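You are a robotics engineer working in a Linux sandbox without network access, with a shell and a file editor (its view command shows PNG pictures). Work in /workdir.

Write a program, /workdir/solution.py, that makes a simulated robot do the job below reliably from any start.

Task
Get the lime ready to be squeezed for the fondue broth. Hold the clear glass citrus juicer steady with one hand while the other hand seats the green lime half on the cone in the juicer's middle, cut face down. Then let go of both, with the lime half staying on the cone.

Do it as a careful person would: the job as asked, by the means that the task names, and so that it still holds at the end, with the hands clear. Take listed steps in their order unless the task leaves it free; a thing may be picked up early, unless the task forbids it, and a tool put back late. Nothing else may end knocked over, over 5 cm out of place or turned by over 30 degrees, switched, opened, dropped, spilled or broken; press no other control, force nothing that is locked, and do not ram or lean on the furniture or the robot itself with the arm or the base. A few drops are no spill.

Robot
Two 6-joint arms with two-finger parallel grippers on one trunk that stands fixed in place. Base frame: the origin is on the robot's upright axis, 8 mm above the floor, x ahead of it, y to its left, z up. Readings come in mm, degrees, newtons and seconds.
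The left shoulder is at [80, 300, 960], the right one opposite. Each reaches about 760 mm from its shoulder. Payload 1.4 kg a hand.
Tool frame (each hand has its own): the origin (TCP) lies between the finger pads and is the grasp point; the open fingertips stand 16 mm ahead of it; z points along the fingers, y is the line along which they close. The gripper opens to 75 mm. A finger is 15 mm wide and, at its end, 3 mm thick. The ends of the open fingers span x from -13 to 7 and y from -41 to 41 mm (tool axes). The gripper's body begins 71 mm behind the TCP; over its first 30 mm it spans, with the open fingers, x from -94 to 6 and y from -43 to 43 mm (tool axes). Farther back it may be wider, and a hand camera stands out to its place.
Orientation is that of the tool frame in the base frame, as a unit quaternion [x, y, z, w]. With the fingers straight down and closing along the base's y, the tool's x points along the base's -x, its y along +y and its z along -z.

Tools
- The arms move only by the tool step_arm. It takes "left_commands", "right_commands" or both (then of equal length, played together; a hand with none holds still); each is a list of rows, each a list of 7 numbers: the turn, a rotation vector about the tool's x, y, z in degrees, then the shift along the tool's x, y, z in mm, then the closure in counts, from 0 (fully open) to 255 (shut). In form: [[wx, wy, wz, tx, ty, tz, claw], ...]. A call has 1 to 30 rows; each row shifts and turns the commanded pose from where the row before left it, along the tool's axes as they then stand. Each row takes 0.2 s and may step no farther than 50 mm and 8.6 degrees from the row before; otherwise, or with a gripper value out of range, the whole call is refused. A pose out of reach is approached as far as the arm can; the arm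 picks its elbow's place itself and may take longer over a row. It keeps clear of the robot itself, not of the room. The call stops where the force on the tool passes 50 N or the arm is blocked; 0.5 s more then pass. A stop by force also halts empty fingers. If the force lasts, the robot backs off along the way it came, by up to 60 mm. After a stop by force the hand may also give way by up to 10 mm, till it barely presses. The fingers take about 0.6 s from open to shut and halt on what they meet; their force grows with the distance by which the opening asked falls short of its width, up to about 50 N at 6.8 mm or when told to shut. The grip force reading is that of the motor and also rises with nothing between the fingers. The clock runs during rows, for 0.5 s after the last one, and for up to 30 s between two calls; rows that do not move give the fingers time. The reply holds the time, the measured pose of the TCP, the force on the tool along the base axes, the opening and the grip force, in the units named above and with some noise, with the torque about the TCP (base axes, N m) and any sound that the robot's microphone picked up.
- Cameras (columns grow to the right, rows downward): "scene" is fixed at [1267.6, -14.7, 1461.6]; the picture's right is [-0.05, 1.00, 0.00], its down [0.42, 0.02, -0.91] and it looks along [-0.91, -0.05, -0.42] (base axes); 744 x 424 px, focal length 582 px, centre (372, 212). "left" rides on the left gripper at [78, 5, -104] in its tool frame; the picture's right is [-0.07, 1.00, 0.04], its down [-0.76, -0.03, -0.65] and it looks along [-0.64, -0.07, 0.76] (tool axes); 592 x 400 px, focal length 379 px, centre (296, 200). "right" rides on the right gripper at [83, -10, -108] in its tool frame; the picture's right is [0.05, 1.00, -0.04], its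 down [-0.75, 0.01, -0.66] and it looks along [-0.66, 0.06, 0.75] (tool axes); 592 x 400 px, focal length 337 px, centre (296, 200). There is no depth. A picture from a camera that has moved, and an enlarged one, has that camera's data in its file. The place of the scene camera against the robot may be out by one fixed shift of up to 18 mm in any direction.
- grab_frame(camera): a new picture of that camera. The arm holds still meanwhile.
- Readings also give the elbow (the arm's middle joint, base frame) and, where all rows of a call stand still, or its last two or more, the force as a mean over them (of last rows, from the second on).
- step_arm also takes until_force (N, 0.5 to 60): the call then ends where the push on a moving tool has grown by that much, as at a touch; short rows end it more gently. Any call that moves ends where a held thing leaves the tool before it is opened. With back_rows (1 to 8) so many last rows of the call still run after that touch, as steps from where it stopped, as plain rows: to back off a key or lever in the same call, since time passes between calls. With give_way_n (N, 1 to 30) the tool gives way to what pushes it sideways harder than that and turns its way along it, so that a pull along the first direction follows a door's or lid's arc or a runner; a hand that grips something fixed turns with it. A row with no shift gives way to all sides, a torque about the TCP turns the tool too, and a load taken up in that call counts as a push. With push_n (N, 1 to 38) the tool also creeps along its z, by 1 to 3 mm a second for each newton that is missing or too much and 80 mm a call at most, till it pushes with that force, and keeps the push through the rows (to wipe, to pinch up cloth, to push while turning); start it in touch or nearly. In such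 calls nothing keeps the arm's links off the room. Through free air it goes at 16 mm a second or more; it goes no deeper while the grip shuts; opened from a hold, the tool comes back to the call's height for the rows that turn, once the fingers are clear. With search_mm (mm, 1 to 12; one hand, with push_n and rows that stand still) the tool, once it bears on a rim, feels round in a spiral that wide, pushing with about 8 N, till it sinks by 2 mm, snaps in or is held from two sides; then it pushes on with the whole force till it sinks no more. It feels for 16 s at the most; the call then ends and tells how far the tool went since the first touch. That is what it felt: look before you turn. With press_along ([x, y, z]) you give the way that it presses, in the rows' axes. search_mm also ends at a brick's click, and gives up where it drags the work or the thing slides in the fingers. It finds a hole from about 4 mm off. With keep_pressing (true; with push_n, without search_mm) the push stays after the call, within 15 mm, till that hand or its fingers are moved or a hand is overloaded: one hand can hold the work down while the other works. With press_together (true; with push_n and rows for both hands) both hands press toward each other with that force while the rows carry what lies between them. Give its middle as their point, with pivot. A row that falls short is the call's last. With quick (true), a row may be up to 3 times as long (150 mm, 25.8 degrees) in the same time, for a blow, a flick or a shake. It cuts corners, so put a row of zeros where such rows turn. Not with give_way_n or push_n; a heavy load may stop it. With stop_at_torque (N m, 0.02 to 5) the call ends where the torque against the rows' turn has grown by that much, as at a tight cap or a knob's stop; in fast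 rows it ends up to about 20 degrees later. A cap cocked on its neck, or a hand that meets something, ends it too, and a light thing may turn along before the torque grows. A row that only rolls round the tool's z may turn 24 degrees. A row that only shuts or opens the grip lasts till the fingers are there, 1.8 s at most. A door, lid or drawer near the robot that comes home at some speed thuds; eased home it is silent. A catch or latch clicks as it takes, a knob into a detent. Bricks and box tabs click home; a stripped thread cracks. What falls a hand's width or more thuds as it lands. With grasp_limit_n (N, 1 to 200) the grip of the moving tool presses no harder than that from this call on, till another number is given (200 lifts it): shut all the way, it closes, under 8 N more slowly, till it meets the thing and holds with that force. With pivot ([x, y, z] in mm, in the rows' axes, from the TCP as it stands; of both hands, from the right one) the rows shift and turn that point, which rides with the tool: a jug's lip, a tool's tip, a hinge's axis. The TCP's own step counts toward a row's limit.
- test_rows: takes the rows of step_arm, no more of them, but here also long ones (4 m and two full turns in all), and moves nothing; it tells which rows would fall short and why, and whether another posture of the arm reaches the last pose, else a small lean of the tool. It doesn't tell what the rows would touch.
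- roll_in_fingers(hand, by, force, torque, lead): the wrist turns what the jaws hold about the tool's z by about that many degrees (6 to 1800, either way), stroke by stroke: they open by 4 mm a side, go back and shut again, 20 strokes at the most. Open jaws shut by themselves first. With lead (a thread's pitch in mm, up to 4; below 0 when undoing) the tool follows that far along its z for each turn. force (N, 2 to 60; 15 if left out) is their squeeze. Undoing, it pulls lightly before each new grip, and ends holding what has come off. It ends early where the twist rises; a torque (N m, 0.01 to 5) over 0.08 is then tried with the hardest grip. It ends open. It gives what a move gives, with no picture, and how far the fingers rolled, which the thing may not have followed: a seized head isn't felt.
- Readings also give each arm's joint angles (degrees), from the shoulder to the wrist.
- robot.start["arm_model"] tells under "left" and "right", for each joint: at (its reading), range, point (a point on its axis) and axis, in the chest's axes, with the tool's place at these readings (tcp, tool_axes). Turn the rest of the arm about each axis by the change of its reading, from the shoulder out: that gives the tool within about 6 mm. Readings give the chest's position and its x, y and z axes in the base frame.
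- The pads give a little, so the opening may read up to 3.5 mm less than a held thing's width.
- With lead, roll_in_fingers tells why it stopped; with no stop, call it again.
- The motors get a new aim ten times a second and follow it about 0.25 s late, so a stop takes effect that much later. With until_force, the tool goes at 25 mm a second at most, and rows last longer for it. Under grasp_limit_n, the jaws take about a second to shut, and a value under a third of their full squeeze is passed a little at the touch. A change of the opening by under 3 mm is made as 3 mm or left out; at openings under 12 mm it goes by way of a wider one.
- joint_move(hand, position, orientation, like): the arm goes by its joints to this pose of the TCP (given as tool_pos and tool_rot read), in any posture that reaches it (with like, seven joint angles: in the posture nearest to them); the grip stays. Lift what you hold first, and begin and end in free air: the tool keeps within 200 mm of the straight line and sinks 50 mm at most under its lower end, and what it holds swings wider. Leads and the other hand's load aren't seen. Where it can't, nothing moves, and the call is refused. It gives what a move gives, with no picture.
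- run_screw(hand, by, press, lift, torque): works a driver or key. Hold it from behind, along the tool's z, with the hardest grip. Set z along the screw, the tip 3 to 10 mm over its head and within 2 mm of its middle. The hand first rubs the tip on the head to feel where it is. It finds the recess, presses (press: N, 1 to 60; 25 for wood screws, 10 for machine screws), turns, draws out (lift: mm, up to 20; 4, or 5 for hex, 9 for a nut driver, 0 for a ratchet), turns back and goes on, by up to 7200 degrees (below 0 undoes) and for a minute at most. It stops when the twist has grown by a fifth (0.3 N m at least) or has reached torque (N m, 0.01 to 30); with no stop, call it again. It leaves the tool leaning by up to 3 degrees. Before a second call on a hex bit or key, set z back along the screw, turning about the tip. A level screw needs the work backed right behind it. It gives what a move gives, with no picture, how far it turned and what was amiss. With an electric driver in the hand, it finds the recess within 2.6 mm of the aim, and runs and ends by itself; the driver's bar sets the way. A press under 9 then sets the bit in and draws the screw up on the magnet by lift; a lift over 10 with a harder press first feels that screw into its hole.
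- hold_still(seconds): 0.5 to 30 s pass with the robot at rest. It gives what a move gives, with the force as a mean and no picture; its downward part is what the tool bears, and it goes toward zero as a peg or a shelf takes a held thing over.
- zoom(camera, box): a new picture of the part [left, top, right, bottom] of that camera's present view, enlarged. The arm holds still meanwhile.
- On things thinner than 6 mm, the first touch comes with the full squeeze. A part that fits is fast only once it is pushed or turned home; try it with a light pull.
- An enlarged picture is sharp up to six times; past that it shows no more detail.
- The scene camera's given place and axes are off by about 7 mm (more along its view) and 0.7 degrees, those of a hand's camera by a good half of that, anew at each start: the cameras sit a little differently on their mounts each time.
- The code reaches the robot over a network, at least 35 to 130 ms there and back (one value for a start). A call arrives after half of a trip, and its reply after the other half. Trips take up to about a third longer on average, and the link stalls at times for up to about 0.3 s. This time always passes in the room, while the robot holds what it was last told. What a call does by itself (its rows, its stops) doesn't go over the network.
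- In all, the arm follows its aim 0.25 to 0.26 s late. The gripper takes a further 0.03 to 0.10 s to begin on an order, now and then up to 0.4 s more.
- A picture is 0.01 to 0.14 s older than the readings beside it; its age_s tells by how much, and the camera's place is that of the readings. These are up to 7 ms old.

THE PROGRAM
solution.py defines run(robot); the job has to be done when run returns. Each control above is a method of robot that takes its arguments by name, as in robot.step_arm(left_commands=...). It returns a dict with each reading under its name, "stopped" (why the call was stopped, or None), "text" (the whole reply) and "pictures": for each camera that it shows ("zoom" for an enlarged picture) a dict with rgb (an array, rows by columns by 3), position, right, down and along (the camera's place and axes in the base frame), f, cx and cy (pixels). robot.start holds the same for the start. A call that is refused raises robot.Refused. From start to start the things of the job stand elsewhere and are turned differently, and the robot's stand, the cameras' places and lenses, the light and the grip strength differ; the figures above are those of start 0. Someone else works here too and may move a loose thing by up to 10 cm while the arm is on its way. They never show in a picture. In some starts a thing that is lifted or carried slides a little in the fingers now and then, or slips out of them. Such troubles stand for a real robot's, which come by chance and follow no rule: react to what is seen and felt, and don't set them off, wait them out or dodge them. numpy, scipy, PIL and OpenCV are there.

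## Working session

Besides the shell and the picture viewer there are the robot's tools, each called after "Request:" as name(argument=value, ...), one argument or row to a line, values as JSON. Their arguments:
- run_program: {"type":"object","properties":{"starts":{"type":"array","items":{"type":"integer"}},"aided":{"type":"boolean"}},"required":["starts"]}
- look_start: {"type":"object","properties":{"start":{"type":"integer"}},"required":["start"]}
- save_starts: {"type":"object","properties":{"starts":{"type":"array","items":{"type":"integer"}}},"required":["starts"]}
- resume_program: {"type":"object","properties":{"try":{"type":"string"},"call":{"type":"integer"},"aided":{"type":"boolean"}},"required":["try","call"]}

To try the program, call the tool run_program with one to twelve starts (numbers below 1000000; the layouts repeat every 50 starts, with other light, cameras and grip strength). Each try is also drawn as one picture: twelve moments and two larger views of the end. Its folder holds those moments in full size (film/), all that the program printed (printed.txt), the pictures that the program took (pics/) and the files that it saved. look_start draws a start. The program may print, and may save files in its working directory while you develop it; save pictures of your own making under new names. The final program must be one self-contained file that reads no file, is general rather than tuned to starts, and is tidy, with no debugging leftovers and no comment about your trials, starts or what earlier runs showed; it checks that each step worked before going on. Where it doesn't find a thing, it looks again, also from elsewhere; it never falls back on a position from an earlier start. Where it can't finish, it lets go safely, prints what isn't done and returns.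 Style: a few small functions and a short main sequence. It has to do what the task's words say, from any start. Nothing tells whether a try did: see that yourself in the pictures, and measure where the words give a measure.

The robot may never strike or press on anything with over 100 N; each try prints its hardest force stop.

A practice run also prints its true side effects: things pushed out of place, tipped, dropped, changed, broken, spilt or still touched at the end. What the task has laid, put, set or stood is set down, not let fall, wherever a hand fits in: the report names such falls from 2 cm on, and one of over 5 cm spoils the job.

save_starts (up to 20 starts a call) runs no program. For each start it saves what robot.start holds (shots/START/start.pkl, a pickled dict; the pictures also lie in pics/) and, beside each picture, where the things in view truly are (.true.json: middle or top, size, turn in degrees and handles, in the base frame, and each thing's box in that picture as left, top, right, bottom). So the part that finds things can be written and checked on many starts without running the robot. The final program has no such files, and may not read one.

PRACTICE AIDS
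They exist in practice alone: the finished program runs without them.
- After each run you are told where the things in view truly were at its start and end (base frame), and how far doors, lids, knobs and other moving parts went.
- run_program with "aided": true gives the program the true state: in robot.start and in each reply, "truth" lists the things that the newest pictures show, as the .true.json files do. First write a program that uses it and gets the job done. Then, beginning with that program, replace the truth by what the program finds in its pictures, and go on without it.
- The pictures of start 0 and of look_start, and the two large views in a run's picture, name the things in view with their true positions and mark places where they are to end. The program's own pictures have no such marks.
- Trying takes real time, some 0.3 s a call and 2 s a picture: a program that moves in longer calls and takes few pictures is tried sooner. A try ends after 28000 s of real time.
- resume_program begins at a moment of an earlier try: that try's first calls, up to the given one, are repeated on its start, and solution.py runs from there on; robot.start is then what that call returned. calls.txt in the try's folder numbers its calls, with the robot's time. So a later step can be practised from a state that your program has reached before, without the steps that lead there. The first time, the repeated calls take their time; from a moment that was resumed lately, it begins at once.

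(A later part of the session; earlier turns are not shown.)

Request:
run_program(
  starts=[83,133,119,70,71,74,77,78,79,80,81,82],
  aided=true,
)

```text
start 83: the program ran to its end; ended at 729 s after 369 calls; force stops 0; side effects: none; picture: runs/040_start83/film.png
truly, at the start (base frame, mm): glass citrus juicer middle [754.0, 121.0, 988.0], turned 172.0 degrees; lime half middle [666.0, -166.0, 978.0], turned 108.0 degrees; juicer cone top [755.0, 132.0, 991.0], turned -49.0 degrees; cumin jar middle [596.0, 269.0, 1015.0], turned -126.0 degrees; lid middle [596.0, 269.0, 1063.0], turned -126.0 degrees; four zone key middle [621.0, 458.0, 966.0], slid to -0.0 (shut 0.0, open 2.0); wooden spoon middle [696.0, -425.0, 969.0], turned -7.0 degrees; measuring jug middle [710.0, 439.0, 1045.0], turned -24.0 degrees; chilli sauce bottle middle [609.0, -12.0, 1058.0], turned -100.0 degrees; store cupboard door middle [559.0, -505.0, 541.0], turned to 0.0 degrees (shut 0.0, open 108.0); lid middle [609.0, -12.0, 1150.0], turned -100.0 degrees
truly, at the end (base frame, mm): glass citrus juicer middle [756.0, 120.0, 988.0], turned 171.0 degrees; lime half middle [772.0, 131.0, 1013.0], turned 109.0 degrees; juicer cone top [757.0, 130.0, 991.0], turned -50.0 degrees; lid middle [596.0, 269.0, 1063.0], turned -126.0 degrees; cumin jar middle [596.0, 269.0, 1015.0], turned -126.0 degrees; four zone key middle [621.0, 458.0, 966.0], slid to -0.0 (shut 0.0, open 2.0); lid middle [609.0, -12.0, 1150.0], turned -100.0 degrees; measuring jug middle [710.0, 439.0, 1045.0], turned -24.0 degrees; chilli sauce bottle middle [609.0, -12.0, 1058.0], turned -100.0 degrees; wooden spoon middle [696.0, -425.0, 969.0], turned -7.0 degrees
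truly, parts that move: four zone key slides from 0 (shut) to 2 (open) mm: -0 at the start, -0 to -0 on the way, -0 at the end; store cupboard door turns from 0 (shut) to 108 (open) degrees: 0 at the start, 0 to 0 on the way, 0 at the end; top utensil unit drawer slides from 0 (shut) to 511 (open) mm: 0 at the start, 0 to 0 on the way, 0 at the end; spring onion leaf turns from -70 (shut) to 70 (open) degrees: 0 at the start, 0 to 0 on the way, 0 at the end; spring onion leaf turns from -70 (shut) to 70 (open) degrees: 0 at the start, 0 to 0 on the way, 0 at the end; spring onion leaf turns from -70 (shut) to 70 (open) degrees: -0.1 at the start, -0.1 to -0.1 on the way, -0.1 at the end; spring onion leaf turns from -70 (shut) to 70 (open) degrees: -0.1 at the start, -0.1 to -0.1 on the way, -0.1 at the end; spring onion leaf turns from -70 (shut) to 70 (open) degrees: 0 at the start, 0 to 0 on the way, 0 at the end
The lime half sits on the cone.

start 133: the program ran to its end; ended at 320 s after 181 calls; force stops 0; side effects: none; picture: runs/040_start133/film.png
truly, at the start (base frame, mm): glass citrus juicer middle [754.0, 121.0, 988.0], turned 172.0 degrees; lime half middle [666.0, -166.0, 978.0], turned 108.0 degrees; juicer cone top [755.0, 132.0, 991.0], turned -49.0 degrees; cumin jar middle [596.0, 269.0, 1015.0], turned -126.0 degrees; lid middle [596.0, 269.0, 1063.0], turned -126.0 degrees; measuring jug middle [710.0, 439.0, 1045.0], turned -24.0 degrees; chilli sauce bottle middle [609.0, -12.0, 1058.0], turned -100.0 degrees; store cupboard door middle [559.0, -505.0, 541.0], turned to 0.0 degrees (shut 0.0, open 108.0); lid middle [609.0, -12.0, 1150.0], turned -100.0 degrees
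truly, at the end (base frame, mm): glass citrus juicer middle [754.0, 121.0, 988.0], turned 172.0 degrees; lime half middle [566.0, -130.0, 978.0], turned 105.0 degrees; juicer cone top [755.0, 132.0, 991.0], turned -49.0 degrees; lid middle [596.0, 269.0, 1063.0], turned -126.0 degrees; cumin jar middle [596.0, 269.0, 1015.0], turned -126.0 degrees; four zone key middle [621.0, 458.0, 966.0], slid to -0.0 (shut 0.0, open 2.0); lid middle [609.0, -12.0, 1150.0], turned -100.0 degrees; measuring jug middle [710.0, 439.0, 1045.0], turned -24.0 degrees; chilli sauce bottle middle [609.0, -12.0, 1058.0], turned -100.0 degrees; wooden spoon middle [696.0, -425.0, 969.0], turned -7.0 degrees
truly, parts that move: store cupboard door turns from 0 (shut) to 108 (open) degrees: 0 at the start, 0 to 0 on the way, 0 at the end; spring onion leaf turns from -70 (shut) to 70 (open) degrees: 0 at the start, 0 to 0 on the way, 0 at the end; top utensil unit drawer slides from 0 (shut) to 511 (open) mm: 0 at the start, 0 to 0 on the way, 0 at the end; spring onion leaf turns from -70 (shut) to 70 (open) degrees: 0 at the start, 0 to 0 on the way, 0 at the end; spring onion leaf turns from -70 (shut) to 70 (open) degrees: -0.1 at the start, -0.1 to -0.1 on the way, -0.1 at the end; spring onion leaf turns from -70 (shut) to 70 (open) degrees: -0.1 at the start, -0.1 to -0.1 on the way, -0.1 at the end; spring onion leaf turns from -70 (shut) to 70 (open) degrees: 0 at the start, 0 to 0 on the way, 0 at the end; second utensil unit drawer slides from 0 (shut) to 511 (open) mm: 0 at the start, 0 to 0 on the way, 0 at the end
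Not done: the lime half isn't seated on the cone: the two hands can't both reach the juicer

start 119: the program ran to its end; ended at 299 s after 184 calls; force stops 0; side effects: none; picture: runs/040_start119/film.png
truly, at the start (base frame, mm): glass citrus juicer middle [720.0, 78.0, 1002.0], turned 122.0 degrees; lime half middle [719.0, -99.0, 992.0], turned 138.0 degrees; juicer cone top [729.0, 83.0, 1005.0], turned -99.0 degrees; four zone key middle [597.0, 455.0, 980.0], slid to -0.0 (shut 0.0, open 2.0); three zone key middle [592.0, 503.0, 980.0], slid to -0.0 (shut 0.0, open 2.0); wooden spoon middle [767.0, -415.0, 984.0], turned -1.0 degrees
truly, at the end (base frame, mm): glass citrus juicer middle [728.0, 81.0, 1002.0], turned 119.0 degrees; lime half middle [736.0, 87.0, 1022.0], turned 116.0 degrees; juicer cone top [737.0, 86.0, 1005.0], turned -102.0 degrees; four zone key middle [597.0, 455.0, 980.0], slid to -0.0 (shut 0.0, open 2.0); three zone key middle [592.0, 503.0, 980.0], slid to -0.0 (shut 0.0, open 2.0)
truly, parts that move: four zone key slides from 0 (shut) to 2 (open) mm: -0 at the start, -0 to -0 on the way, -0 at the end; three zone key slides from 0 (shut) to 2 (open) mm: -0 at the start, -0 to -0 on the way, -0 at the end; top utensil unit drawer slides from 0 (shut) to 511 (open) mm: 0 at the start, 0 to 0 on the way, 0 at the end; spring onion leaf turns from -70 (shut) to 70 (open) degrees: 0 at the start, 0 to 0 on the way, 0 at the end; spring onion leaf turns from -70 (shut) to 70 (open) degrees: 0 at the start, 0 to 0 on the way, 0 at the end; spring onion leaf turns from -70 (shut) to 70 (open) degrees: -0.1 at the start, -0.1 to -0.1 on the way, -0.1 at the end; spring onion leaf turns from -70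 (shut) to 70 (open) degrees: -0 at the start, -0 to -0 on the way, -0 at the end; spring onion leaf turns from -70 (shut) to 70 (open) degrees: -0 at the start, -0 to -0 on the way, -0 at the end
The lime half sits on the cone.

start 70: the program ran to its end; ended at 236 s after 154 calls; force stops 0; side effects: none; picture: runs/040_start70/film.png
truly, at the start (base frame, mm): glass citrus juicer middle [450.0, 183.0, 959.0], turned -151.0 degrees; lime half middle [418.0, -121.0, 949.0], turned -35.0 degrees; juicer cone top [445.0, 192.0, 962.0], turned -12.0 degrees; four zone key middle [346.0, 479.0, 938.0], slid to -0.0 (shut 0.0, open 2.0); three zone key middle [341.0, 526.0, 938.0], slid to -0.0 (shut 0.0, open 2.0); lid middle [604.0, 148.0, 1031.0], turned 148.0 degrees; coriander jar middle [604.0, 148.0, 985.0], turned 148.0 degrees; wooden spoon middle [530.0, -359.0, 941.0], turned 0.0 degrees; fondue pot middle [577.0, -589.0, 987.0], turned -64.0 degrees; top utensil unit drawer middle [551.0, 129.0, 807.0], slid to 0.0 (shut 0.0, open 494.0); spring onion middle [692.0, 234.0, 964.0], turned -87.0 degrees; lid middle [546.0, -235.0, 1031.0], turned 146.0 degrees; turmeric jar middle [546.0, -235.0, 985.0], turned 146.0 degrees; spring onion middle [734.0, 215.0, 964.0], turned -88.0 degrees
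truly, at the end (base frame, mm): glass citrus juicer middle [452.0, 186.0, 959.0], turned -151.0 degrees; lime half middle [447.0, 195.0, 978.0], turned 1.0 degrees; juicer cone top [447.0, 195.0, 962.0], turned -12.0 degrees; lid middle [546.0, -235.0, 1031.0], turned 146.0 degrees; four zone key middle [346.0, 479.0, 938.0], slid to -0.0 (shut 0.0, open 2.0); turmeric jar middle [546.0, -235.0, 985.0], turned 146.0 degrees; lid middle [604.0, 148.0, 1031.0], turned 148.0 degrees; three zone key middle [341.0, 526.0, 938.0], slid to -0.0 (shut 0.0, open 2.0); wooden spoon middle [530.0, -359.0, 941.0], turned 0.0 degrees; coriander jar middle [604.0, 148.0, 985.0], turned 148.0 degrees; spring onion middle [692.0, 234.0, 964.0], turned -87.0 degrees; fondue pot middle [577.0, -589.0, 987.0], turned -64.0 degrees
truly, parts that move: four zone key slides from 0 (shut) to 2 (open) mm: -0 at the start, -0 to -0 on the way, -0 at the end; three zone key slides from 0 (shut) to 2 (open) mm: -0 at the start, -0 to -0 on the way, -0 at the end; top utensil unit drawer slides from 0 (shut) to 494 (open) mm: 0 at the start, 0 to 0 on the way, 0 at the end; spring onion leaf turns from -70 (shut) to 70 (open) degrees: 0 at the start, 0 to 0 on the way, 0 at the end; spring onion leaf turns from -70 (shut) to 70 (open) degrees: 0 at the start, 0 to 0 on the way, 0 at the end; second utensil unit drawer slides from 0 (shut) to 494 (open) mm: 0 at the start, 0 to 0 on the way, 0 at the end; two zone key slides from 0 (shut) to 2 (open) mm: -0 at the start, -0 to -0 on the way, -0 at the end; one zone key slides from 0 (shut) to 2 (open) mm: -0 at the start, -0 to -0 on the way, -0 at the end
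The lime half sits on the cone.

start 71: the program ran to its end; ended at 236 s after 151 calls; force stops 0; side effects: none; picture: runs/040_start71/film.png
truly, at the start (base frame, mm): glass citrus juicer middle [583.0, 41.0, 973.0], turned 20.0 degrees; lime half middle [507.0, -179.0, 963.0], turned 32.0 degrees; juicer cone top [586.0, 32.0, 976.0], turned 159.0 degrees; four zone key middle [477.0, 320.0, 952.0], slid to -0.0 (shut 0.0, open 2.0); three zone key middle [472.0, 366.0, 952.0], slid to -0.0 (shut 0.0, open 2.0); funnel middle [629.0, -378.0, 1017.0], turned -129.0 degrees; wooden spoon middle [651.0, -520.0, 955.0], turned 0.0 degrees
truly, at the end (base frame, mm): glass citrus juicer middle [585.0, 37.0, 973.0], turned 17.0 degrees; lime half middle [587.0, 29.0, 992.0], turned 62.0 degrees; juicer cone top [588.0, 28.0, 976.0], turned 156.0 degrees; three zone key middle [472.0, 366.0, 952.0], slid to -0.0 (shut 0.0, open 2.0); four zone key middle [477.0, 320.0, 952.0], slid to -0.0 (shut 0.0, open 2.0); funnel middle [629.0, -378.0, 1017.0], turned -129.0 degrees
truly, parts that move: four zone key slides from 0 (shut) to 2 (open) mm: -0 at the start, -0 to -0 on the way, -0 at the end; three zone key slides from 0 (shut) to 2 (open) mm: -0 at the start, -0 to -0 on the way, -0 at the end; two zone key slides from 0 (shut) to 2 (open) mm: -0 at the start, -0 to -0 on the way, -0 at the end; one zone key slides from 0 (shut) to 2 (open) mm: -0 at the start, -0 to -0 on the way, -0 at the end; plus key slides from 0 (shut) to 2 (open) mm: -0 at the start, -0 to -0 on the way, -0 at the end; top utensil unit drawer slides from 0 (shut) to 494 (open) mm: 0 at the start, 0 to 0 on the way, 0 at the end; spring onion leaf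 turns from -70 (shut) to 70 (open) degrees: 0 at the start, 0 to 0 on the way, 0 at the end; second utensil unit drawer slides from 0 (shut) to 494 (open) mm: 0 at the start, 0 to 0 on the way, 0 at the end
The lime half sits on the cone.

start 74: the program ran to its end; ended at 233 s after 154 calls; force stops 0; side effects: none; picture: runs/040_start74/film.png
truly, at the start (base frame, mm): glass citrus juicer middle [522.0, 107.0, 996.0], turned 148.0 degrees; lime half middle [503.0, -121.0, 986.0], turned 135.0 degrees; juicer cone top [527.0, 116.0, 999.0], turned -73.0 degrees; funnel middle [502.0, 346.0, 1034.0], turned 121.0 degrees; wooden spoon middle [480.0, -337.0, 977.0], turned 45.0 degrees; fondue pot middle [552.0, -542.0, 1025.0], turned -68.0 degrees; top utensil unit drawer middle [578.0, 195.0, 839.0], slid to 0.0 (shut 0.0, open 508.0); spring onion middle [711.0, 274.0, 1001.0], turned -87.0 degrees; turmeric jar middle [584.0, -22.0, 1022.0], turned 86.0 degrees; lid middle [584.0, -22.0, 1070.0], turned 86.0 degrees
truly, at the end (base frame, mm): glass citrus juicer middle [524.0, 111.0, 996.0], turned 148.0 degrees; lime half middle [530.0, 120.0, 1015.0], turned 163.0 degrees; juicer cone top [529.0, 119.0, 999.0], turned -73.0 degrees; funnel middle [502.0, 346.0, 1034.0], turned 121.0 degrees; wooden spoon middle [480.0, -337.0, 977.0], turned 45.0 degrees; fondue pot middle [552.0, -542.0, 1025.0], turned -68.0 degrees; spring onion middle [711.0, 274.0, 1001.0], turned -87.0 degrees; lid middle [584.0, -22.0, 1070.0], turned 86.0 degrees; turmeric jar middle [584.0, -22.0, 1022.0], turned 86.0 degrees; lemongrass stalk middle [634.0, -101.0, 974.0], turned -1.0 degrees; kitchen scale tare button middle [704.0, -488.0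, 989.0], slid to -0.0 (shut 0.0, open 2.0)
truly, parts that move: top utensil unit drawer slides from 0 (shut) to 508 (open) mm: 0 at the start, 0 to 0 on the way, 0 at the end; spring onion leaf turns from -70 (shut) to 70 (open) degrees: 0 at the start, 0 to 0 on the way, 0 at the end; spring onion leaf turns from -70 (shut) to 70 (open) degrees: 0 at the start, 0 to 0 on the way, 0 at the end; spring onion leaf turns from -70 (shut) to 70 (open) degrees: -0.1 at the start, -0.1 to -0.1 on the way, -0.1 at the end; spring onion leaf turns from -70 (shut) to 70 (open) degrees: -0.1 at the start, -0.1 to -0.1 on the way, -0.1 at the end; spring onion leaf turns from -70 (shut) to 70 (open) degrees: -0.1 at the start, -0.1 to -0.1 on the way, -0.1 at the end; spring onion leaf turns from -70 (shut) to 70 (open) degrees: 0 at the start, 0 to 0 on the way, 0 at the end; kitchen scale tare button slides from 0 (shut) to 2 (open) mm: -0 at the start, -0 to -0 on the way, -0 at the end
The lime half sits on the cone.

start 77: the program ran to its end; ended at 322 s after 182 calls; force stops 0; side effects: none; picture: runs/040_start77/film.png
truly, at the start (base frame, mm): glass citrus juicer middle [560.0, 124.0, 975.0], turned -105.0 degrees; lime half middle [747.0, 29.0, 965.0], turned -114.0 degrees; juicer cone top [551.0, 126.0, 978.0], turned 34.0 degrees; wooden spoon middle [689.0, -362.0, 956.0], turned 0.0 degrees; turmeric jar middle [656.0, 309.0, 1001.0], turned 82.0 degrees; lid middle [656.0, 309.0, 1047.0], turned 82.0 degrees; store cupboard door middle [566.0, -455.0, 541.0], turned to 0.0 degrees (shut 0.0, open 108.0); lemongrass stalk middle [807.0, -209.0, 953.0], turned 21.0 degrees; top utensil unit drawer middle [714.0, 127.0, 822.0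], slid to 0.0 (shut 0.0, open 496.0)
truly, at the end (base frame, mm): glass citrus juicer middle [569.0, 133.0, 975.0], turned -103.0 degrees; lime half middle [560.0, 136.0, 994.0], turned -88.0 degrees; juicer cone top [559.0, 135.0, 978.0], turned 36.0 degrees; lid middle [656.0, 309.0, 1047.0], turned 82.0 degrees; turmeric jar middle [656.0, 309.0, 1001.0], turned 82.0 degrees; lid middle [725.0, 167.0, 1047.0], turned -13.0 degrees; wooden spoon middle [689.0, -362.0, 956.0], turned 0.0 degrees
truly, parts that move: store cupboard door turns from 0 (shut) to 108 (open) degrees: 0 at the start, 0 to 0 on the way, 0 at the end; top utensil unit drawer slides from 0 (shut) to 496 (open) mm: 0 at the start, 0 to 0 on the way, 0 at the end; four zone key slides from 0 (shut) to 2 (open) mm: -0 at the start, -0 to -0 on the way, -0 at the end; spring onion leaf turns from -70 (shut) to 70 (open) degrees: 0 at the start, 0 to 0 on the way, 0 at the end; spring onion leaf turns from -70 (shut) to 70 (open) degrees: 0 at the start, 0 to 0 on the way, 0 at the end; spring onion leaf turns from -70 (shut) to 70 (open) degrees: -0.1 at the start, -0.1 to -0.1 on the way, -0.1 at the end; spring onion leaf turns from -70 (shut) to 70 (open) degrees: -0.1 at the start, -0.1 to -0.1 on the way, -0.1 at the end; spring onion leaf turns from -70 (shut) to 70 (open) degrees: -0.1 at the start, -0.1 to -0.1 on the way, -0.1 at the end
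The lime half sits on the cone.

start 78: the program ran to its end; ended at 233 s after 152 calls; force stops 0; side effects: none; picture: runs/040_start78/film.png
truly, at the start (base frame, mm): glass citrus juicer middle [496.0, -3.0, 894.0], turned -169.0 degrees; lime half middle [670.0, -179.0, 885.0], turned -175.0 degrees; juicer cone top [494.0, 6.0, 897.0], turned -30.0 degrees; four zone key middle [521.0, 278.0, 874.0], slid to -0.0 (shut 0.0, open 1.0); three zone key middle [523.0, 321.0, 874.0], slid to -0.0 (shut 0.0, open 1.0); two zone key middle [524.0, 365.0, 874.0], slid to -0.0 (shut 0.0, open 1.0); one zone key middle [525.0, 408.0, 874.0], slid to -0.0 (shut 0.0, open 1.0); lemongrass stalk middle [684.0, -375.0, 875.0], turned -1.0 degrees; wooden spoon middle [579.0, -512.0, 877.0], turned -8.0 degrees; lemongrass stalk middle [714.0, -317.0, 875.0], turned 5.0 degrees; top utensil unit drawer middle [663.0, -70.0, 753.0], slid to 0.0 (shut 0.0, open 457.0); top pan unit pan drawer middle [681.0, 557.0, 751.0], slid to 0.0 (shut 0.0, open 457.0); second utensil unit drawer middle [663.0, -70.0, 615.0], slid to 0.0 (shut 0.0, open 457.0)
truly, at the end (base frame, mm): glass citrus juicer middle [497.0, -3.0, 894.0], turned -169.0 degrees; lime half middle [494.0, 5.0, 912.0], turned -127.0 degrees; juicer cone top [495.0, 6.0, 897.0], turned -30.0 degrees; three zone key middle [523.0, 321.0, 874.0], slid to -0.0 (shut 0.0, open 1.0); two zone key middle [524.0, 365.0, 874.0], slid to -0.0 (shut 0.0, open 1.0); four zone key middle [521.0, 278.0, 874.0], slid to -0.0 (shut 0.0, open 1.0); one zone key middle [525.0, 408.0, 874.0], slid to -0.0 (shut 0.0, open 1.0)
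truly, parts that move: four zone key slides from 0 (shut) to 1 (open) mm: -0 at the start, -0 to -0 on the way, -0 at the end; three zone key slides from 0 (shut) to 1 (open) mm: -0 at the start, -0 to -0 on the way, -0 at the end; two zone key slides from 0 (shut) to 1 (open) mm: -0 at the start, -0 to -0 on the way, -0 at the end; one zone key slides from 0 (shut) to 1 (open) mm: -0 at the start, -0 to -0 on the way, -0 at the end; top utensil unit drawer slides from 0 (shut) to 457 (open) mm: 0 at the start, 0 to 0 on the way, 0 at the end; top pan unit pan drawer slides from 0 (shut) to 457 (open) mm: 0 at the start, 0 to 0 on the way, 0 at the end; second utensil unit drawer slides from 0 (shut) to 457 (open) mm: 0 at the start, 0 to 0 on the way, 0 at the end; plus key slides from 0 (shut) to 1 (open) mm: -0 at the start, -0 to -0 on the way, -0 at the end
The lime half sits on the cone.

start 79: the program ran to its end; ended at 321 s after 204 calls; force stops 0; side effects: none; picture: runs/040_start79/film.png
truly, at the start (base frame, mm): glass citrus juicer middle [503.0, 50.0, 975.0], turned -148.0 degrees; lime half middle [518.0, -252.0, 965.0], turned 31.0 degrees; juicer cone top [498.0, 59.0, 978.0], turned -9.0 degrees; wooden spoon middle [538.0, -457.0, 957.0], turned -39.0 degrees; lemongrass stalk middle [689.0, -227.0, 954.0], turned -16.0 degrees; store cupboard door middle [426.0, -538.0, 540.0], turned to 0.0 degrees (shut 0.0, open 108.0); top utensil unit drawer middle [636.0, 26.0, 821.0], slid to 0.0 (shut 0.0, open 497.0); lemongrass stalk middle [737.0, -302.0, 954.0], turned 7.0 degrees; fondue pot middle [579.0, -694.0, 1003.0], turned -70.0 degrees
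truly, at the end (base frame, mm): glass citrus juicer middle [501.0, 53.0, 975.0], turned -151.0 degrees; lime half middle [495.0, 62.0, 994.0], turned 108.0 degrees; juicer cone top [496.0, 62.0, 978.0], turned -12.0 degrees; wooden spoon middle [538.0, -457.0, 957.0], turned -39.0 degrees; lid middle [666.0, -71.0, 1146.0], turned -87.0 degrees; lemongrass stalk middle [689.0, -227.0, 954.0], turned -16.0 degrees; chilli sauce bottle middle [666.0, -71.0, 1050.0], turned -87.0 degrees; lemongrass stalk middle [737.0, -302.0, 954.0], turned 7.0 degrees
truly, parts that move: store cupboard door turns from 0 (shut) to 108 (open) degrees: 0 at the start, 0 to 0 on the way, 0 at the end; top utensil unit drawer slides from 0 (shut) to 497 (open) mm: 0 at the start, 0 to 0 on the way, 0 at the end; four zone key slides from 0 (shut) to 2 (open) mm: -0 at the start, -0 to -0 on the way, -0 at the end; three zone key slides from 0 (shut) to 2 (open) mm: -0 at the start, -0 to -0 on the way, -0 at the end; two zone key slides from 0 (shut) to 2 (open) mm: -0 at the start, -0 to -0 on the way, -0 at the end; one zone key slides from 0 (shut) to 2 (open) mm: -0 at the start, -0 to -0 on the way, -0 at the end; spring onion leaf turns from -70 (shut) to 70 (open) degrees: 0 at the start, 0 to 0 on the way, 0 at the end; spring onion leaf turns from -70 (shut) to 70 (open) degrees: 0 at the start, 0 to 0 on the way, 0 at the end
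The lime half sits on the cone.

start 80: the program ran to its end; ended at 303 s after 176 calls; force stops 0; side effects: none; picture: runs/040_start80/film.png
truly, at the start (base frame, mm): glass citrus juicer middle [472.0, 142.0, 889.0], turned 89.0 degrees; lime half middle [527.0, -138.0, 880.0], turned 129.0 degrees; juicer cone top [481.0, 142.0, 891.0], turned -132.0 degrees; four zone key middle [398.0, 375.0, 869.0], slid to -0.0 (shut 0.0, open 1.0); wooden spoon middle [468.0, -416.0, 872.0], turned -7.0 degrees; three zone key middle [399.0, 419.0, 869.0], slid to -0.0 (shut 0.0, open 1.0); two zone key middle [400.0, 462.0, 869.0], slid to -0.0 (shut 0.0, open 1.0); lemongrass stalk middle [635.0, -294.0, 869.0], turned -7.0 degrees; lemongrass stalk middle [643.0, -259.0, 869.0], turned -7.0 degrees; curry jar middle [553.0, 363.0, 917.0], turned 106.0 degrees; small garnish bowl middle [652.0, -361.0, 882.0], turned -91.0 degrees; lid middle [553.0, 363.0, 960.0], turned 106.0 degrees; fondue pot middle [484.0, -633.0, 915.0], turned -71.0 degrees; top utensil unit drawer middle [545.0, 29.0, 748.0], slid to 0.0 (shut 0.0, open 458.0); kitchen scale middle [707.0, -540.0, 873.0], turned -91.0 degrees; spring onion middle [661.0, 73.0, 894.0], turned -88.0 degrees
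truly, at the end (base frame, mm): glass citrus juicer middle [471.0, 124.0, 889.0], turned 89.0 degrees; lime half middle [540.0, -73.0, 880.0], turned 129.0 degrees; juicer cone top [481.0, 124.0, 891.0], turned -132.0 degrees; lid middle [553.0, 363.0, 960.0], turned 106.0 degrees; curry jar middle [553.0, 363.0, 917.0], turned 106.0 degrees; four zone key middle [398.0, 375.0, 869.0], slid to -0.0 (shut 0.0, open 1.0); three zone key middle [399.0, 419.0, 869.0], slid to -0.0 (shut 0.0, open 1.0); two zone key middle [400.0, 462.0, 869.0], slid to -0.0 (shut 0.0, open 1.0); wooden spoon middle [468.0, -416.0, 872.0], turned -7.0 degrees
truly, parts that move: four zone key slides from 0 (shut) to 1 (open) mm: -0 at the start, -0 to -0 on the way, -0 at the end; three zone key slides from 0 (shut) to 1 (open) mm: -0 at the start, -0 to -0 on the way, -0 at the end; two zone key slides from 0 (shut) to 1 (open) mm: -0 at the start, -0 to -0 on the way, -0 at the end; top utensil unit drawer slides from 0 (shut) to 458 (open) mm: 0 at the start, 0 to 0 on the way, 0 at the end; spring onion leaf turns from -70 (shut) to 70 (open) degrees: 0 at the start, 0 to 0 on the way, 0 at the end; spring onion leaf turns from -70 (shut) to 70 (open) degrees: 0 at the start, 0 to 0 on the way, 0 at the end; spring onion leaf turns from -70 (shut) to 70 (open) degrees: 0 at the start, 0 to 0 on the way, 0 at the end; second utensil unit drawer slides from 0 (shut) to 458 (open) mm: 0 at the start, 0 to 0 on the way, 0 at the end
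Not done: the lime half isn't seated on the cone: it has fallen over, and neither hand can right it

start 81: the program ran to its end; ended at 231 s after 150 calls; force stops 0; side effects: none; picture: runs/040_start81/film.png
truly, at the start (base frame, mm): glass citrus juicer middle [454.0, 77.0, 861.0], turned -27.0 degrees; lime half middle [538.0, -105.0, 853.0], turned 76.0 degrees; juicer cone top [450.0, 69.0, 864.0], turned 112.0 degrees; four zone key middle [414.0, 324.0, 842.0], slid to -0.0 (shut 0.0, open 1.0); three zone key middle [414.0, 367.0, 842.0], slid to -0.0 (shut 0.0, open 1.0); two zone key middle [414.0, 409.0, 842.0], slid to -0.0 (shut 0.0, open 1.0); wooden spoon middle [493.0, -443.0, 845.0], turned -6.0 degrees; lemongrass stalk middle [623.0, -236.0, 842.0], turned -4.0 degrees; lemongrass stalk middle [650.0, -319.0, 842.0], turned 19.0 degrees; top utensil unit drawer middle [562.0, -10.0, 724.0], slid to 0.0 (shut 0.0, open 445.0); fondue pot middle [512.0, -655.0, 886.0], turned -70.0 degrees; spring onion leaf middle [723.0, -55.0, 862.0], turned to 0.0 degrees (shut -70.0, open 70.0); spring onion leaf middle [747.0, -71.0, 866.0], turned to -0.1 degrees (shut -70.0, open 70.0); spring onion leaf middle [732.0, -49.0, 861.0], turned to 0.0 degrees (shut -70.0, open 70.0); kitchen scale middle [727.0, -561.0, 846.0], turned -90.0 degrees; second utensil unit drawer middle [562.0, -10.0, 590.0], slid to 0.0 (shut 0.0, open 445.0)
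truly, at the end (base frame, mm): glass citrus juicer middle [458.0, 76.0, 861.0], turned -25.0 degrees; lime half middle [454.0, 69.0, 878.0], turned 92.0 degrees; juicer cone top [454.0, 68.0, 864.0], turned 114.0 degrees; four zone key middle [414.0, 324.0, 842.0], slid to -0.0 (shut 0.0, open 1.0); wooden spoon middle [493.0, -443.0, 845.0], turned -6.0 degrees
truly, parts that move: four zone key slides from 0 (shut) to 1 (open) mm: -0 at the start, -0 to -0 on the way, -0 at the end; three zone key slides from 0 (shut) to 1 (open) mm: -0 at the start, -0 to -0 on the way, -0 at the end; two zone key slides from 0 (shut) to 1 (open) mm: -0 at the start, -0 to -0 on the way, -0 at the end; top utensil unit drawer slides from 0 (shut) to 445 (open) mm: 0 at the start, 0 to 0 on the way, 0 at the end; spring onion leaf turns from -70 (shut) to 70 (open) degrees: 0 at the start, 0 to 0 on the way, 0 at the end; spring onion leaf turns from -70 (shut) to 70 (open) degrees: -0.1 at the start, -0.1 to -0.1 on the way, -0.1 at the end; spring onion leaf turns from -70 (shut) to 70 (open) degrees: 0 at the start, 0 to 0 on the way, 0 at the end; second utensil unit drawer slides from 0 (shut) to 445 (open) mm: 0 at the start, 0 to 0 on the way, 0 at the end
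The lime half sits on the cone.

start 82: the program ran to its end; ended at 342 s after 210 calls; force stops 0; side effects: none; picture: runs/040_start82/film.png
truly, at the start (base frame, mm): glass citrus juicer middle [551.0, 32.0, 968.0], turned 179.0 degrees; lime half middle [555.0, -188.0, 958.0], turned -86.0 degrees; juicer cone top [551.0, 42.0, 970.0], turned -42.0 degrees; four zone key middle [515.0, 457.0, 946.0], slid to -0.0 (shut 0.0, open 2.0); pepper mill middle [560.0, -358.0, 1044.0], turned -76.0 degrees; three zone key middle [517.0, 505.0, 946.0], slid to -0.0 (shut 0.0, open 2.0); soy sauce bottle middle [584.0, 265.0, 1038.0], turned -68.0 degrees; wooden spoon middle [561.0, -461.0, 949.0], turned 19.0 degrees; two zone key middle [519.0, 552.0, 946.0], slid to -0.0 (shut 0.0, open 2.0); lid middle [584.0, 265.0, 1129.0], turned -68.0 degrees; store cupboard door middle [435.0, -485.0, 529.0], turned to 0.0 degrees (shut 0.0, open 108.0); top utensil unit drawer middle [667.0, 74.0, 813.0], slid to 0.0 (shut 0.0, open 501.0); lemongrass stalk middle [736.0, -193.0, 946.0], turned -3.0 degrees
truly, at the end (base frame, mm): glass citrus juicer middle [552.0, 31.0, 968.0], turned 180.0 degrees; lime half middle [552.0, 42.0, 987.0], turned -5.0 degrees; juicer cone top [552.0, 41.0, 970.0], turned -41.0 degrees; lid middle [584.0, 265.0, 1129.0], turned -68.0 degrees; pepper mill middle [560.0, -358.0, 1044.0], turned -76.0 degrees; soy sauce bottle middle [584.0, 265.0, 1038.0], turned -68.0 degrees; four zone key middle [515.0, 457.0, 946.0], slid to -0.0 (shut 0.0, open 2.0); three zone key middle [517.0, 505.0, 946.0], slid to -0.0 (shut 0.0, open 2.0); wooden spoon middle [561.0, -461.0, 949.0], turned 19.0 degrees; two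 zone key middle [519.0, 552.0, 946.0], slid to -0.0 (shut 0.0, open 2.0)
truly, parts that move: four zone key slides from 0 (shut) to 2 (open) mm: -0 at the start, -0 to -0 on the way, -0 at the end; three zone key slides from 0 (shut) to 2 (open) mm: -0 at the start, -0 to -0 on the way, -0 at the end; two zone key slides from 0 (shut) to 2 (open) mm: -0 at the start, -0 to -0 on the way, -0 at the end; store cupboard door turns from 0 (shut) to 108 (open) degrees: 0 at the start, 0 to 0 on the way, 0 at the end; top utensil unit drawer slides from 0 (shut) to 501 (open) mm: 0 at the start, 0 to 0 on the way, 0 at the end; spring onion leaf turns from -70 (shut) to 70 (open) degrees: 0 at the start, 0 to 0 on the way, 0 at the end; spring onion leaf turns from -70 (shut) to 70 (open) degrees: 0 at the start, 0 to 0 on the way, 0 at the end; second utensil unit drawer slides from 0 (shut) to 501 (open) mm: 0 at the start, 0 to 0 on the way, 0 at the end
The lime half sits on the cone.
```

```bash
cd /workdir && python3 dev/sum.py 040 83 133 119 80 79 82
```

```text
== 040_start119 plan right cost 1.31 [ 715.4 -104.7] by [-110 130]; 
  SLIDE@91 right tilt 62 slope 62 q4 5 q5 86 by [-110 130] err [10.5 -6.3 5.5]; lean 0/0; J2(.38) 3,10,-3; 
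  SHUT@135 l c0.22 t58 s0 w51.5 tcp-L 3,5,11 at -108,-62,0; H1(.24) 15,15,5; H1(.41) 21,-25,-3; settle@148 0,0,-4; over -3,20,85 t11; 
  HOLD@150 r True o0 t72 s-72 up1 w0.0 wait -4,19,85 Jt0; H2(.43) 9,12,-3; over 7,8,61 t15; settle@162 -1,1,6; over 1,2,54 t10; OPEN@164 l c2.43 t68 s9 -1,0,43 Jt0; OPEN@167 w0.0 F41.2 Jt0
== 040_start133 F6@77 None; handle 68; plan right cost 6.21 [ 672. -168.4] by [-90 70]; L2(.85) 4,0,-10; 
  SLIDE@94 right tilt 56 slope 56 q4 4 q5 90 by [-90 70] err [ 12.4 -11.9 10.3]; lean 0/0; plan right cost 5.11 [ 595.2 -102.1] by [-30 -30]; L2(.78) 5,-1,-8; 
  SLIDE@126 right tilt 58 slope 58 q4 5 q5 89 by [-30 -30] err [-1. 8.6 7.6]; L2(.82) 2,8,-2; lean 0/0; handle 44; lean 0/0
== 040_start79 L1@98 None; L2@104 None; lean 0/0; 
  SHUT@158 r c0.01 t40 s0 w48.5 tcp-L -4,-2,10 at -32,-372,0; H1(.40) -3,1,2; H1(.48) -1,-6,2; 
  HOLD@171 l True o70 t52 s-19 up2 w4.1 wait -24,-46,80 Jt1; H2(.31) -2,0,3; over -4,2,58 t1; over -4,1,42 t1; OPEN@183 r c0.11 t42 s0 -1,1,30 Jt1; OPEN@186 w4.1 F19.1 Jt0
== 040_start80 J12(.72) -9,-14,9; 
  SHUT@103 r c0.01 t44 s0 w43.7 tcp-L -4,-3,11 at 45,-280,0; H1(.31) -3,-1,0; H1(.47) 4,-3,2; 
  HOLD@116 l True o70 t52 s-19 up0 w5.0 wait -18,-44,60 Jt0; H2(.30) -3,-2,2; over -2,4,40 t4; over 1,3,28 t9; OPEN@128 w5.0 F4.6 Jt0; OPEN@141 r c0.01 t44 s0 59,-260,2 Jt0; J2(.47) -7,0,1; lean 74/0; lean 99/0
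== 040_start82 L2(.44) -21,51,1; L1@100 None; L2@106 None; lean 0/0; 
  SHUT@160 r c0.11 t44 s0 w47.7 tcp-L 1,-2,12 at 27,-284,0; H1(.39) 4,3,0; H1(.40) 3,24,0; 
  HOLD@177 l True o70 t54 s-20 up0 w4.7 wait -4,-65,81 Jt0; H2(.37) 3,2,0; over 0,1,57 t3; over 1,3,42 t3; OPEN@189 r c0.20 t48 s0 0,2,31 Jt0; OPEN@192 w4.7 F5.8 Jt0
== 040_start83 handle 66; plan right cost 2.58 [ 663.8 -169. ] by [-90 30]; 
  SLIDE@92 right tilt 60 slope 60 q4 5 q5 90 by [-90 30] err [ 6.3 -3.6 3.6]; lean 0/0; 
  SHUT@133 l c0.31 t60 s0 w49.2 tcp-L -3,2,16 at -172,-274,0; H1@139 None; H1(.39) -2,-5,0; !! 142 step_arm {'right hand out of reach, approached as far as the ar; 
  HOLD@143 r False o0 t82 s82 up173 w0.0 wait -99,65,134 Jt0; OPEN@153 l c0.28 t62 s0 -168,-276,0 Jt0; lean 0/0; J2(.62) 10,-1,-3; L2@198 None; lean 0/0; plan right cost 2.25 [ 614.3 -210.1] by [-30 70]; 
  SLIDE@247 right tilt 62 slope -62 q4 -5 q5 -84 by [-30 70] err [ 6.3 -7.9 3.4]; lean 0/0; plan right cost 2.33 [ 596. -151.5] by [-10 30]; 
  SLIDE@276 right tilt 62 slope -62 q4 -6 q5 -84 by [-10 30] err [ 4.7 -5.4 1.8]; lean 0/0; plan right cost 3.57 [ 593.3 -128.1] by [-10 -30]; 
  SHUT@320 l c0.70 t62 s0 w50.5 tcp-L -3,3,15 at -163,-262,0; H1(.46) 17,-17,5; H1(.39) -6,-8,-2; 
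  HOLD@337 r True o0 t86 s79 up4 w0.0 wait -85,120,117 Jt0; H2(.42) 12,-11,-2; over 5,-10,69 t27; over 6,-10,55 t26; OPEN@348 l c12.94 t74 s24 9,-13,54 Jt0; OPEN@351 w0.0 F43.6 Jt0
```

View /workdir/runs/040_start80/film.png

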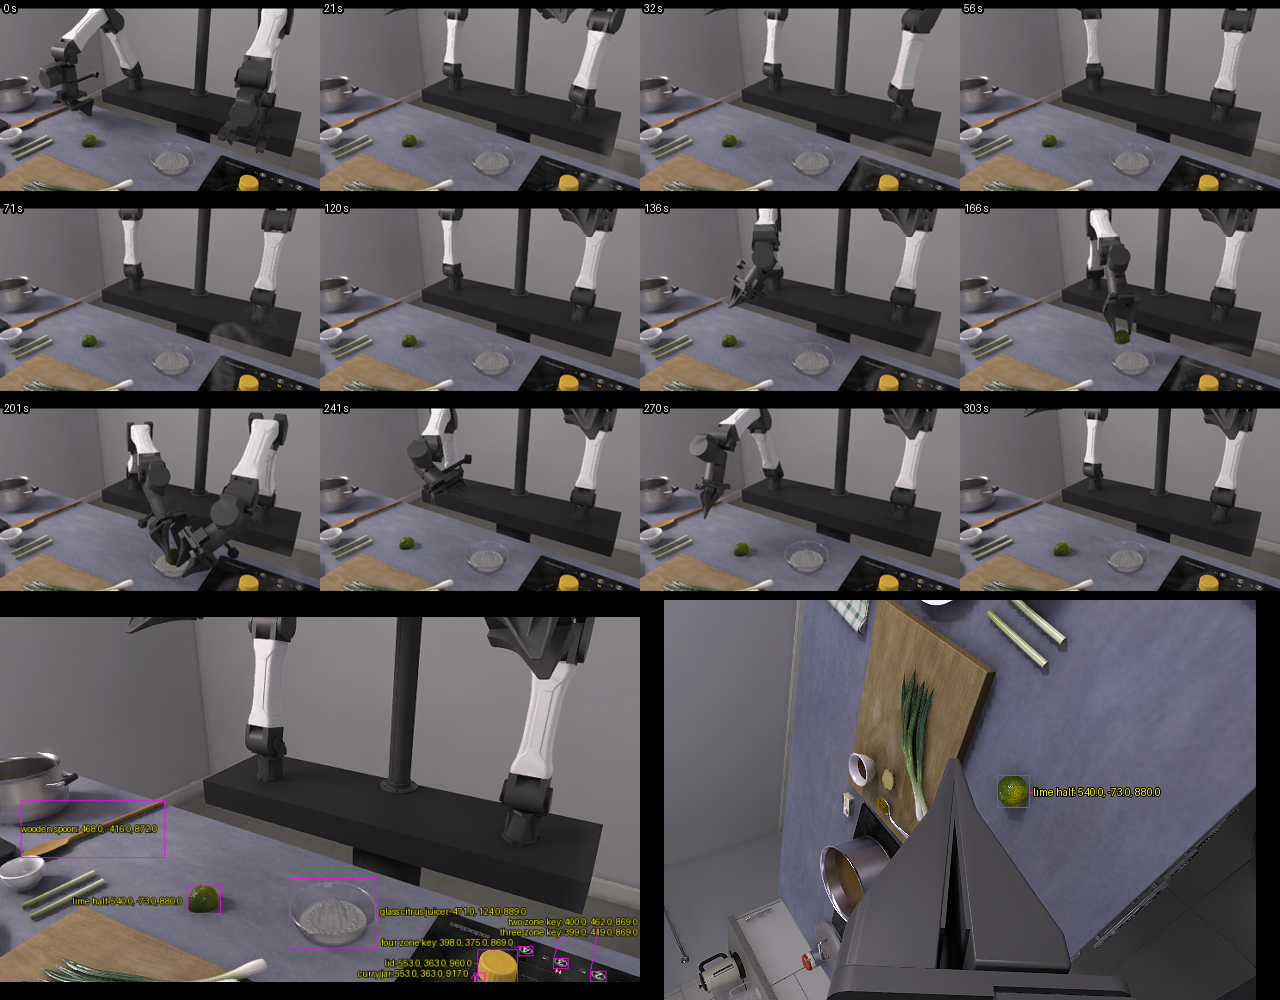

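```bash
cd /workdir && awk '$1>=88 || $1=="!!"' runs/040_start80/log.txt | cut -c1-210 | head -90
```

```text
89 locate Juicer 2 reach 40.0 0.51 [477.7 138.  865.8  89. ] err [-3.3 -4.   1.8 -0.8]
89 sight handle err -2
95 locate Lime 2 reach 40.0 0.99 [ 522.8 -142.8  862.    90.9] err [-4.2 -4.8 -2.5  0.6]
95 pick_pose right cost 0.01 tilt 44 slope 0 q4 -0 q5 -2
98 locate Lime 1 reach 12 0.97 [ 521.9 -140.7  860.5   90.9] err [-5.1 -2.7 -4.   0.6]
101 settle right err [1.1 0.7 0.9] L-J [  46.  -280.     0.5] tiltL 0 J [481. 142. 864.] 0
103 shut right w 43.7 tcp-L [-3.8 -3.  10.7] L-J [  45.  -280.     0.5] tiltL 0 J [481. 142. 864.] 0
108 locate HiddenJuicer 1 reach 14 0.31 [477.7 140.9 864.4  89. ] err [-3.3 -1.1  0.4 -0.8]
109 locate HiddenJuicer 1 reach 60 0.47 [485.  139.1 865.8  89. ] err [ 4.  -2.9  1.8 -0.8]
112 settle left err [-0.5  0.2 -0.9] L-J [-17.  -43.   60.5] tiltL 4 J [481. 142. 864.] 0
114 settle left err [0.5 0.7 1.1] L-J [-17.  -43.   60.5] tiltL 4 J [481. 142. 864.] 0
115 shut left w 5.0 tcp-L [ 48.6  94.9 -24.3] L-J [-18.  -44.   60.5] tiltL 4 J [482. 143. 864.] 0
116 hold_juicer left True open 70 tilt 52 slope -19 q4 -34 q5 10 over -0 w 5.0 L-J [-18.  -44.   60.5] tiltL 4 J [482. 143. 864.] 0
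119 locate HiddenJuicer 2 reach 24 0.30 [479.1 140.5 865.8  89. ] err [-2.9 -2.5  1.8 -0.8]
119 put_pose right cost 0.07 tilt 46 slope 0 q4 16 q5 -19
124 settle right err [ 0.3  0.7 -1.9] L-J [-2.   4.  40.5] tiltL 4 J [482. 143. 864.] 0
126 settle right err [ 1.3 -0.1  0. ] L-J [ 1.   3.  28.5] tiltL 9 J [482. 143. 864.] 0
128 before open left w 5.0 4.6 aim-pose [-4.9 -4.8 -4.6] L-J [ 1.   3.  29.5] tiltL 12 J [487. 148. 864.] 0
130 let_go left L-J [ 1.   4.  28.5] tiltL 12 J [487. 148. 864.] 0
131 put_pose right cost 0.01 tilt 44 slope 0 q4 -0 q5 -2
136 settle right err [-0.3  0.2 -0.1] L-J [  45.  -265.    14.5] tiltL 13 J [481. 124. 864.] 0
139 settle right err [0.7 0.3 1.4] L-J [  46.  -265.     2.5] tiltL 6 J [481. 124. 864.] 0
141 before open right w 40.1 3.1 aim-pose [-12.6  -5.5 -24.5] L-J [  59.  -260.     2.5] tiltL 5 J [481. 124. 864.] 0
143 let_go right L-J [  58.  -260.     0.5] tiltL 0 J [481. 124. 864.] 0
149 locate Juicer 2 reach 40.0 0.47 [474.2 124.2 865.1  88.6] err [-6.8  0.2  1.1 -1.2]
149 sight handle err -2
155 locate Lime 2 reach 40.0 0.95 [ 537.1 -136.7  861.7   90.8] err [-1.9 -0.7 -2.8  0.5]
164 inspect_lean 74/0
165 righting_pose left cost 1.93 tilt 52 slope 40 q4 40 q5 18
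165 pick_pose left cost 0.38 tilt 42 slope -0 q4 2 q5 0
165 righting_pose right cost 0.45 tilt 36 slope 36 q4 23 q5 56
165 pick_pose right cost 0.05 tilt 22 slope 0 q4 -0 q5 -2
174 inspect_lean 99/0
174 righting_pose right cost 6.03 tilt 34 slope 32 q4 -4 q5 113
```

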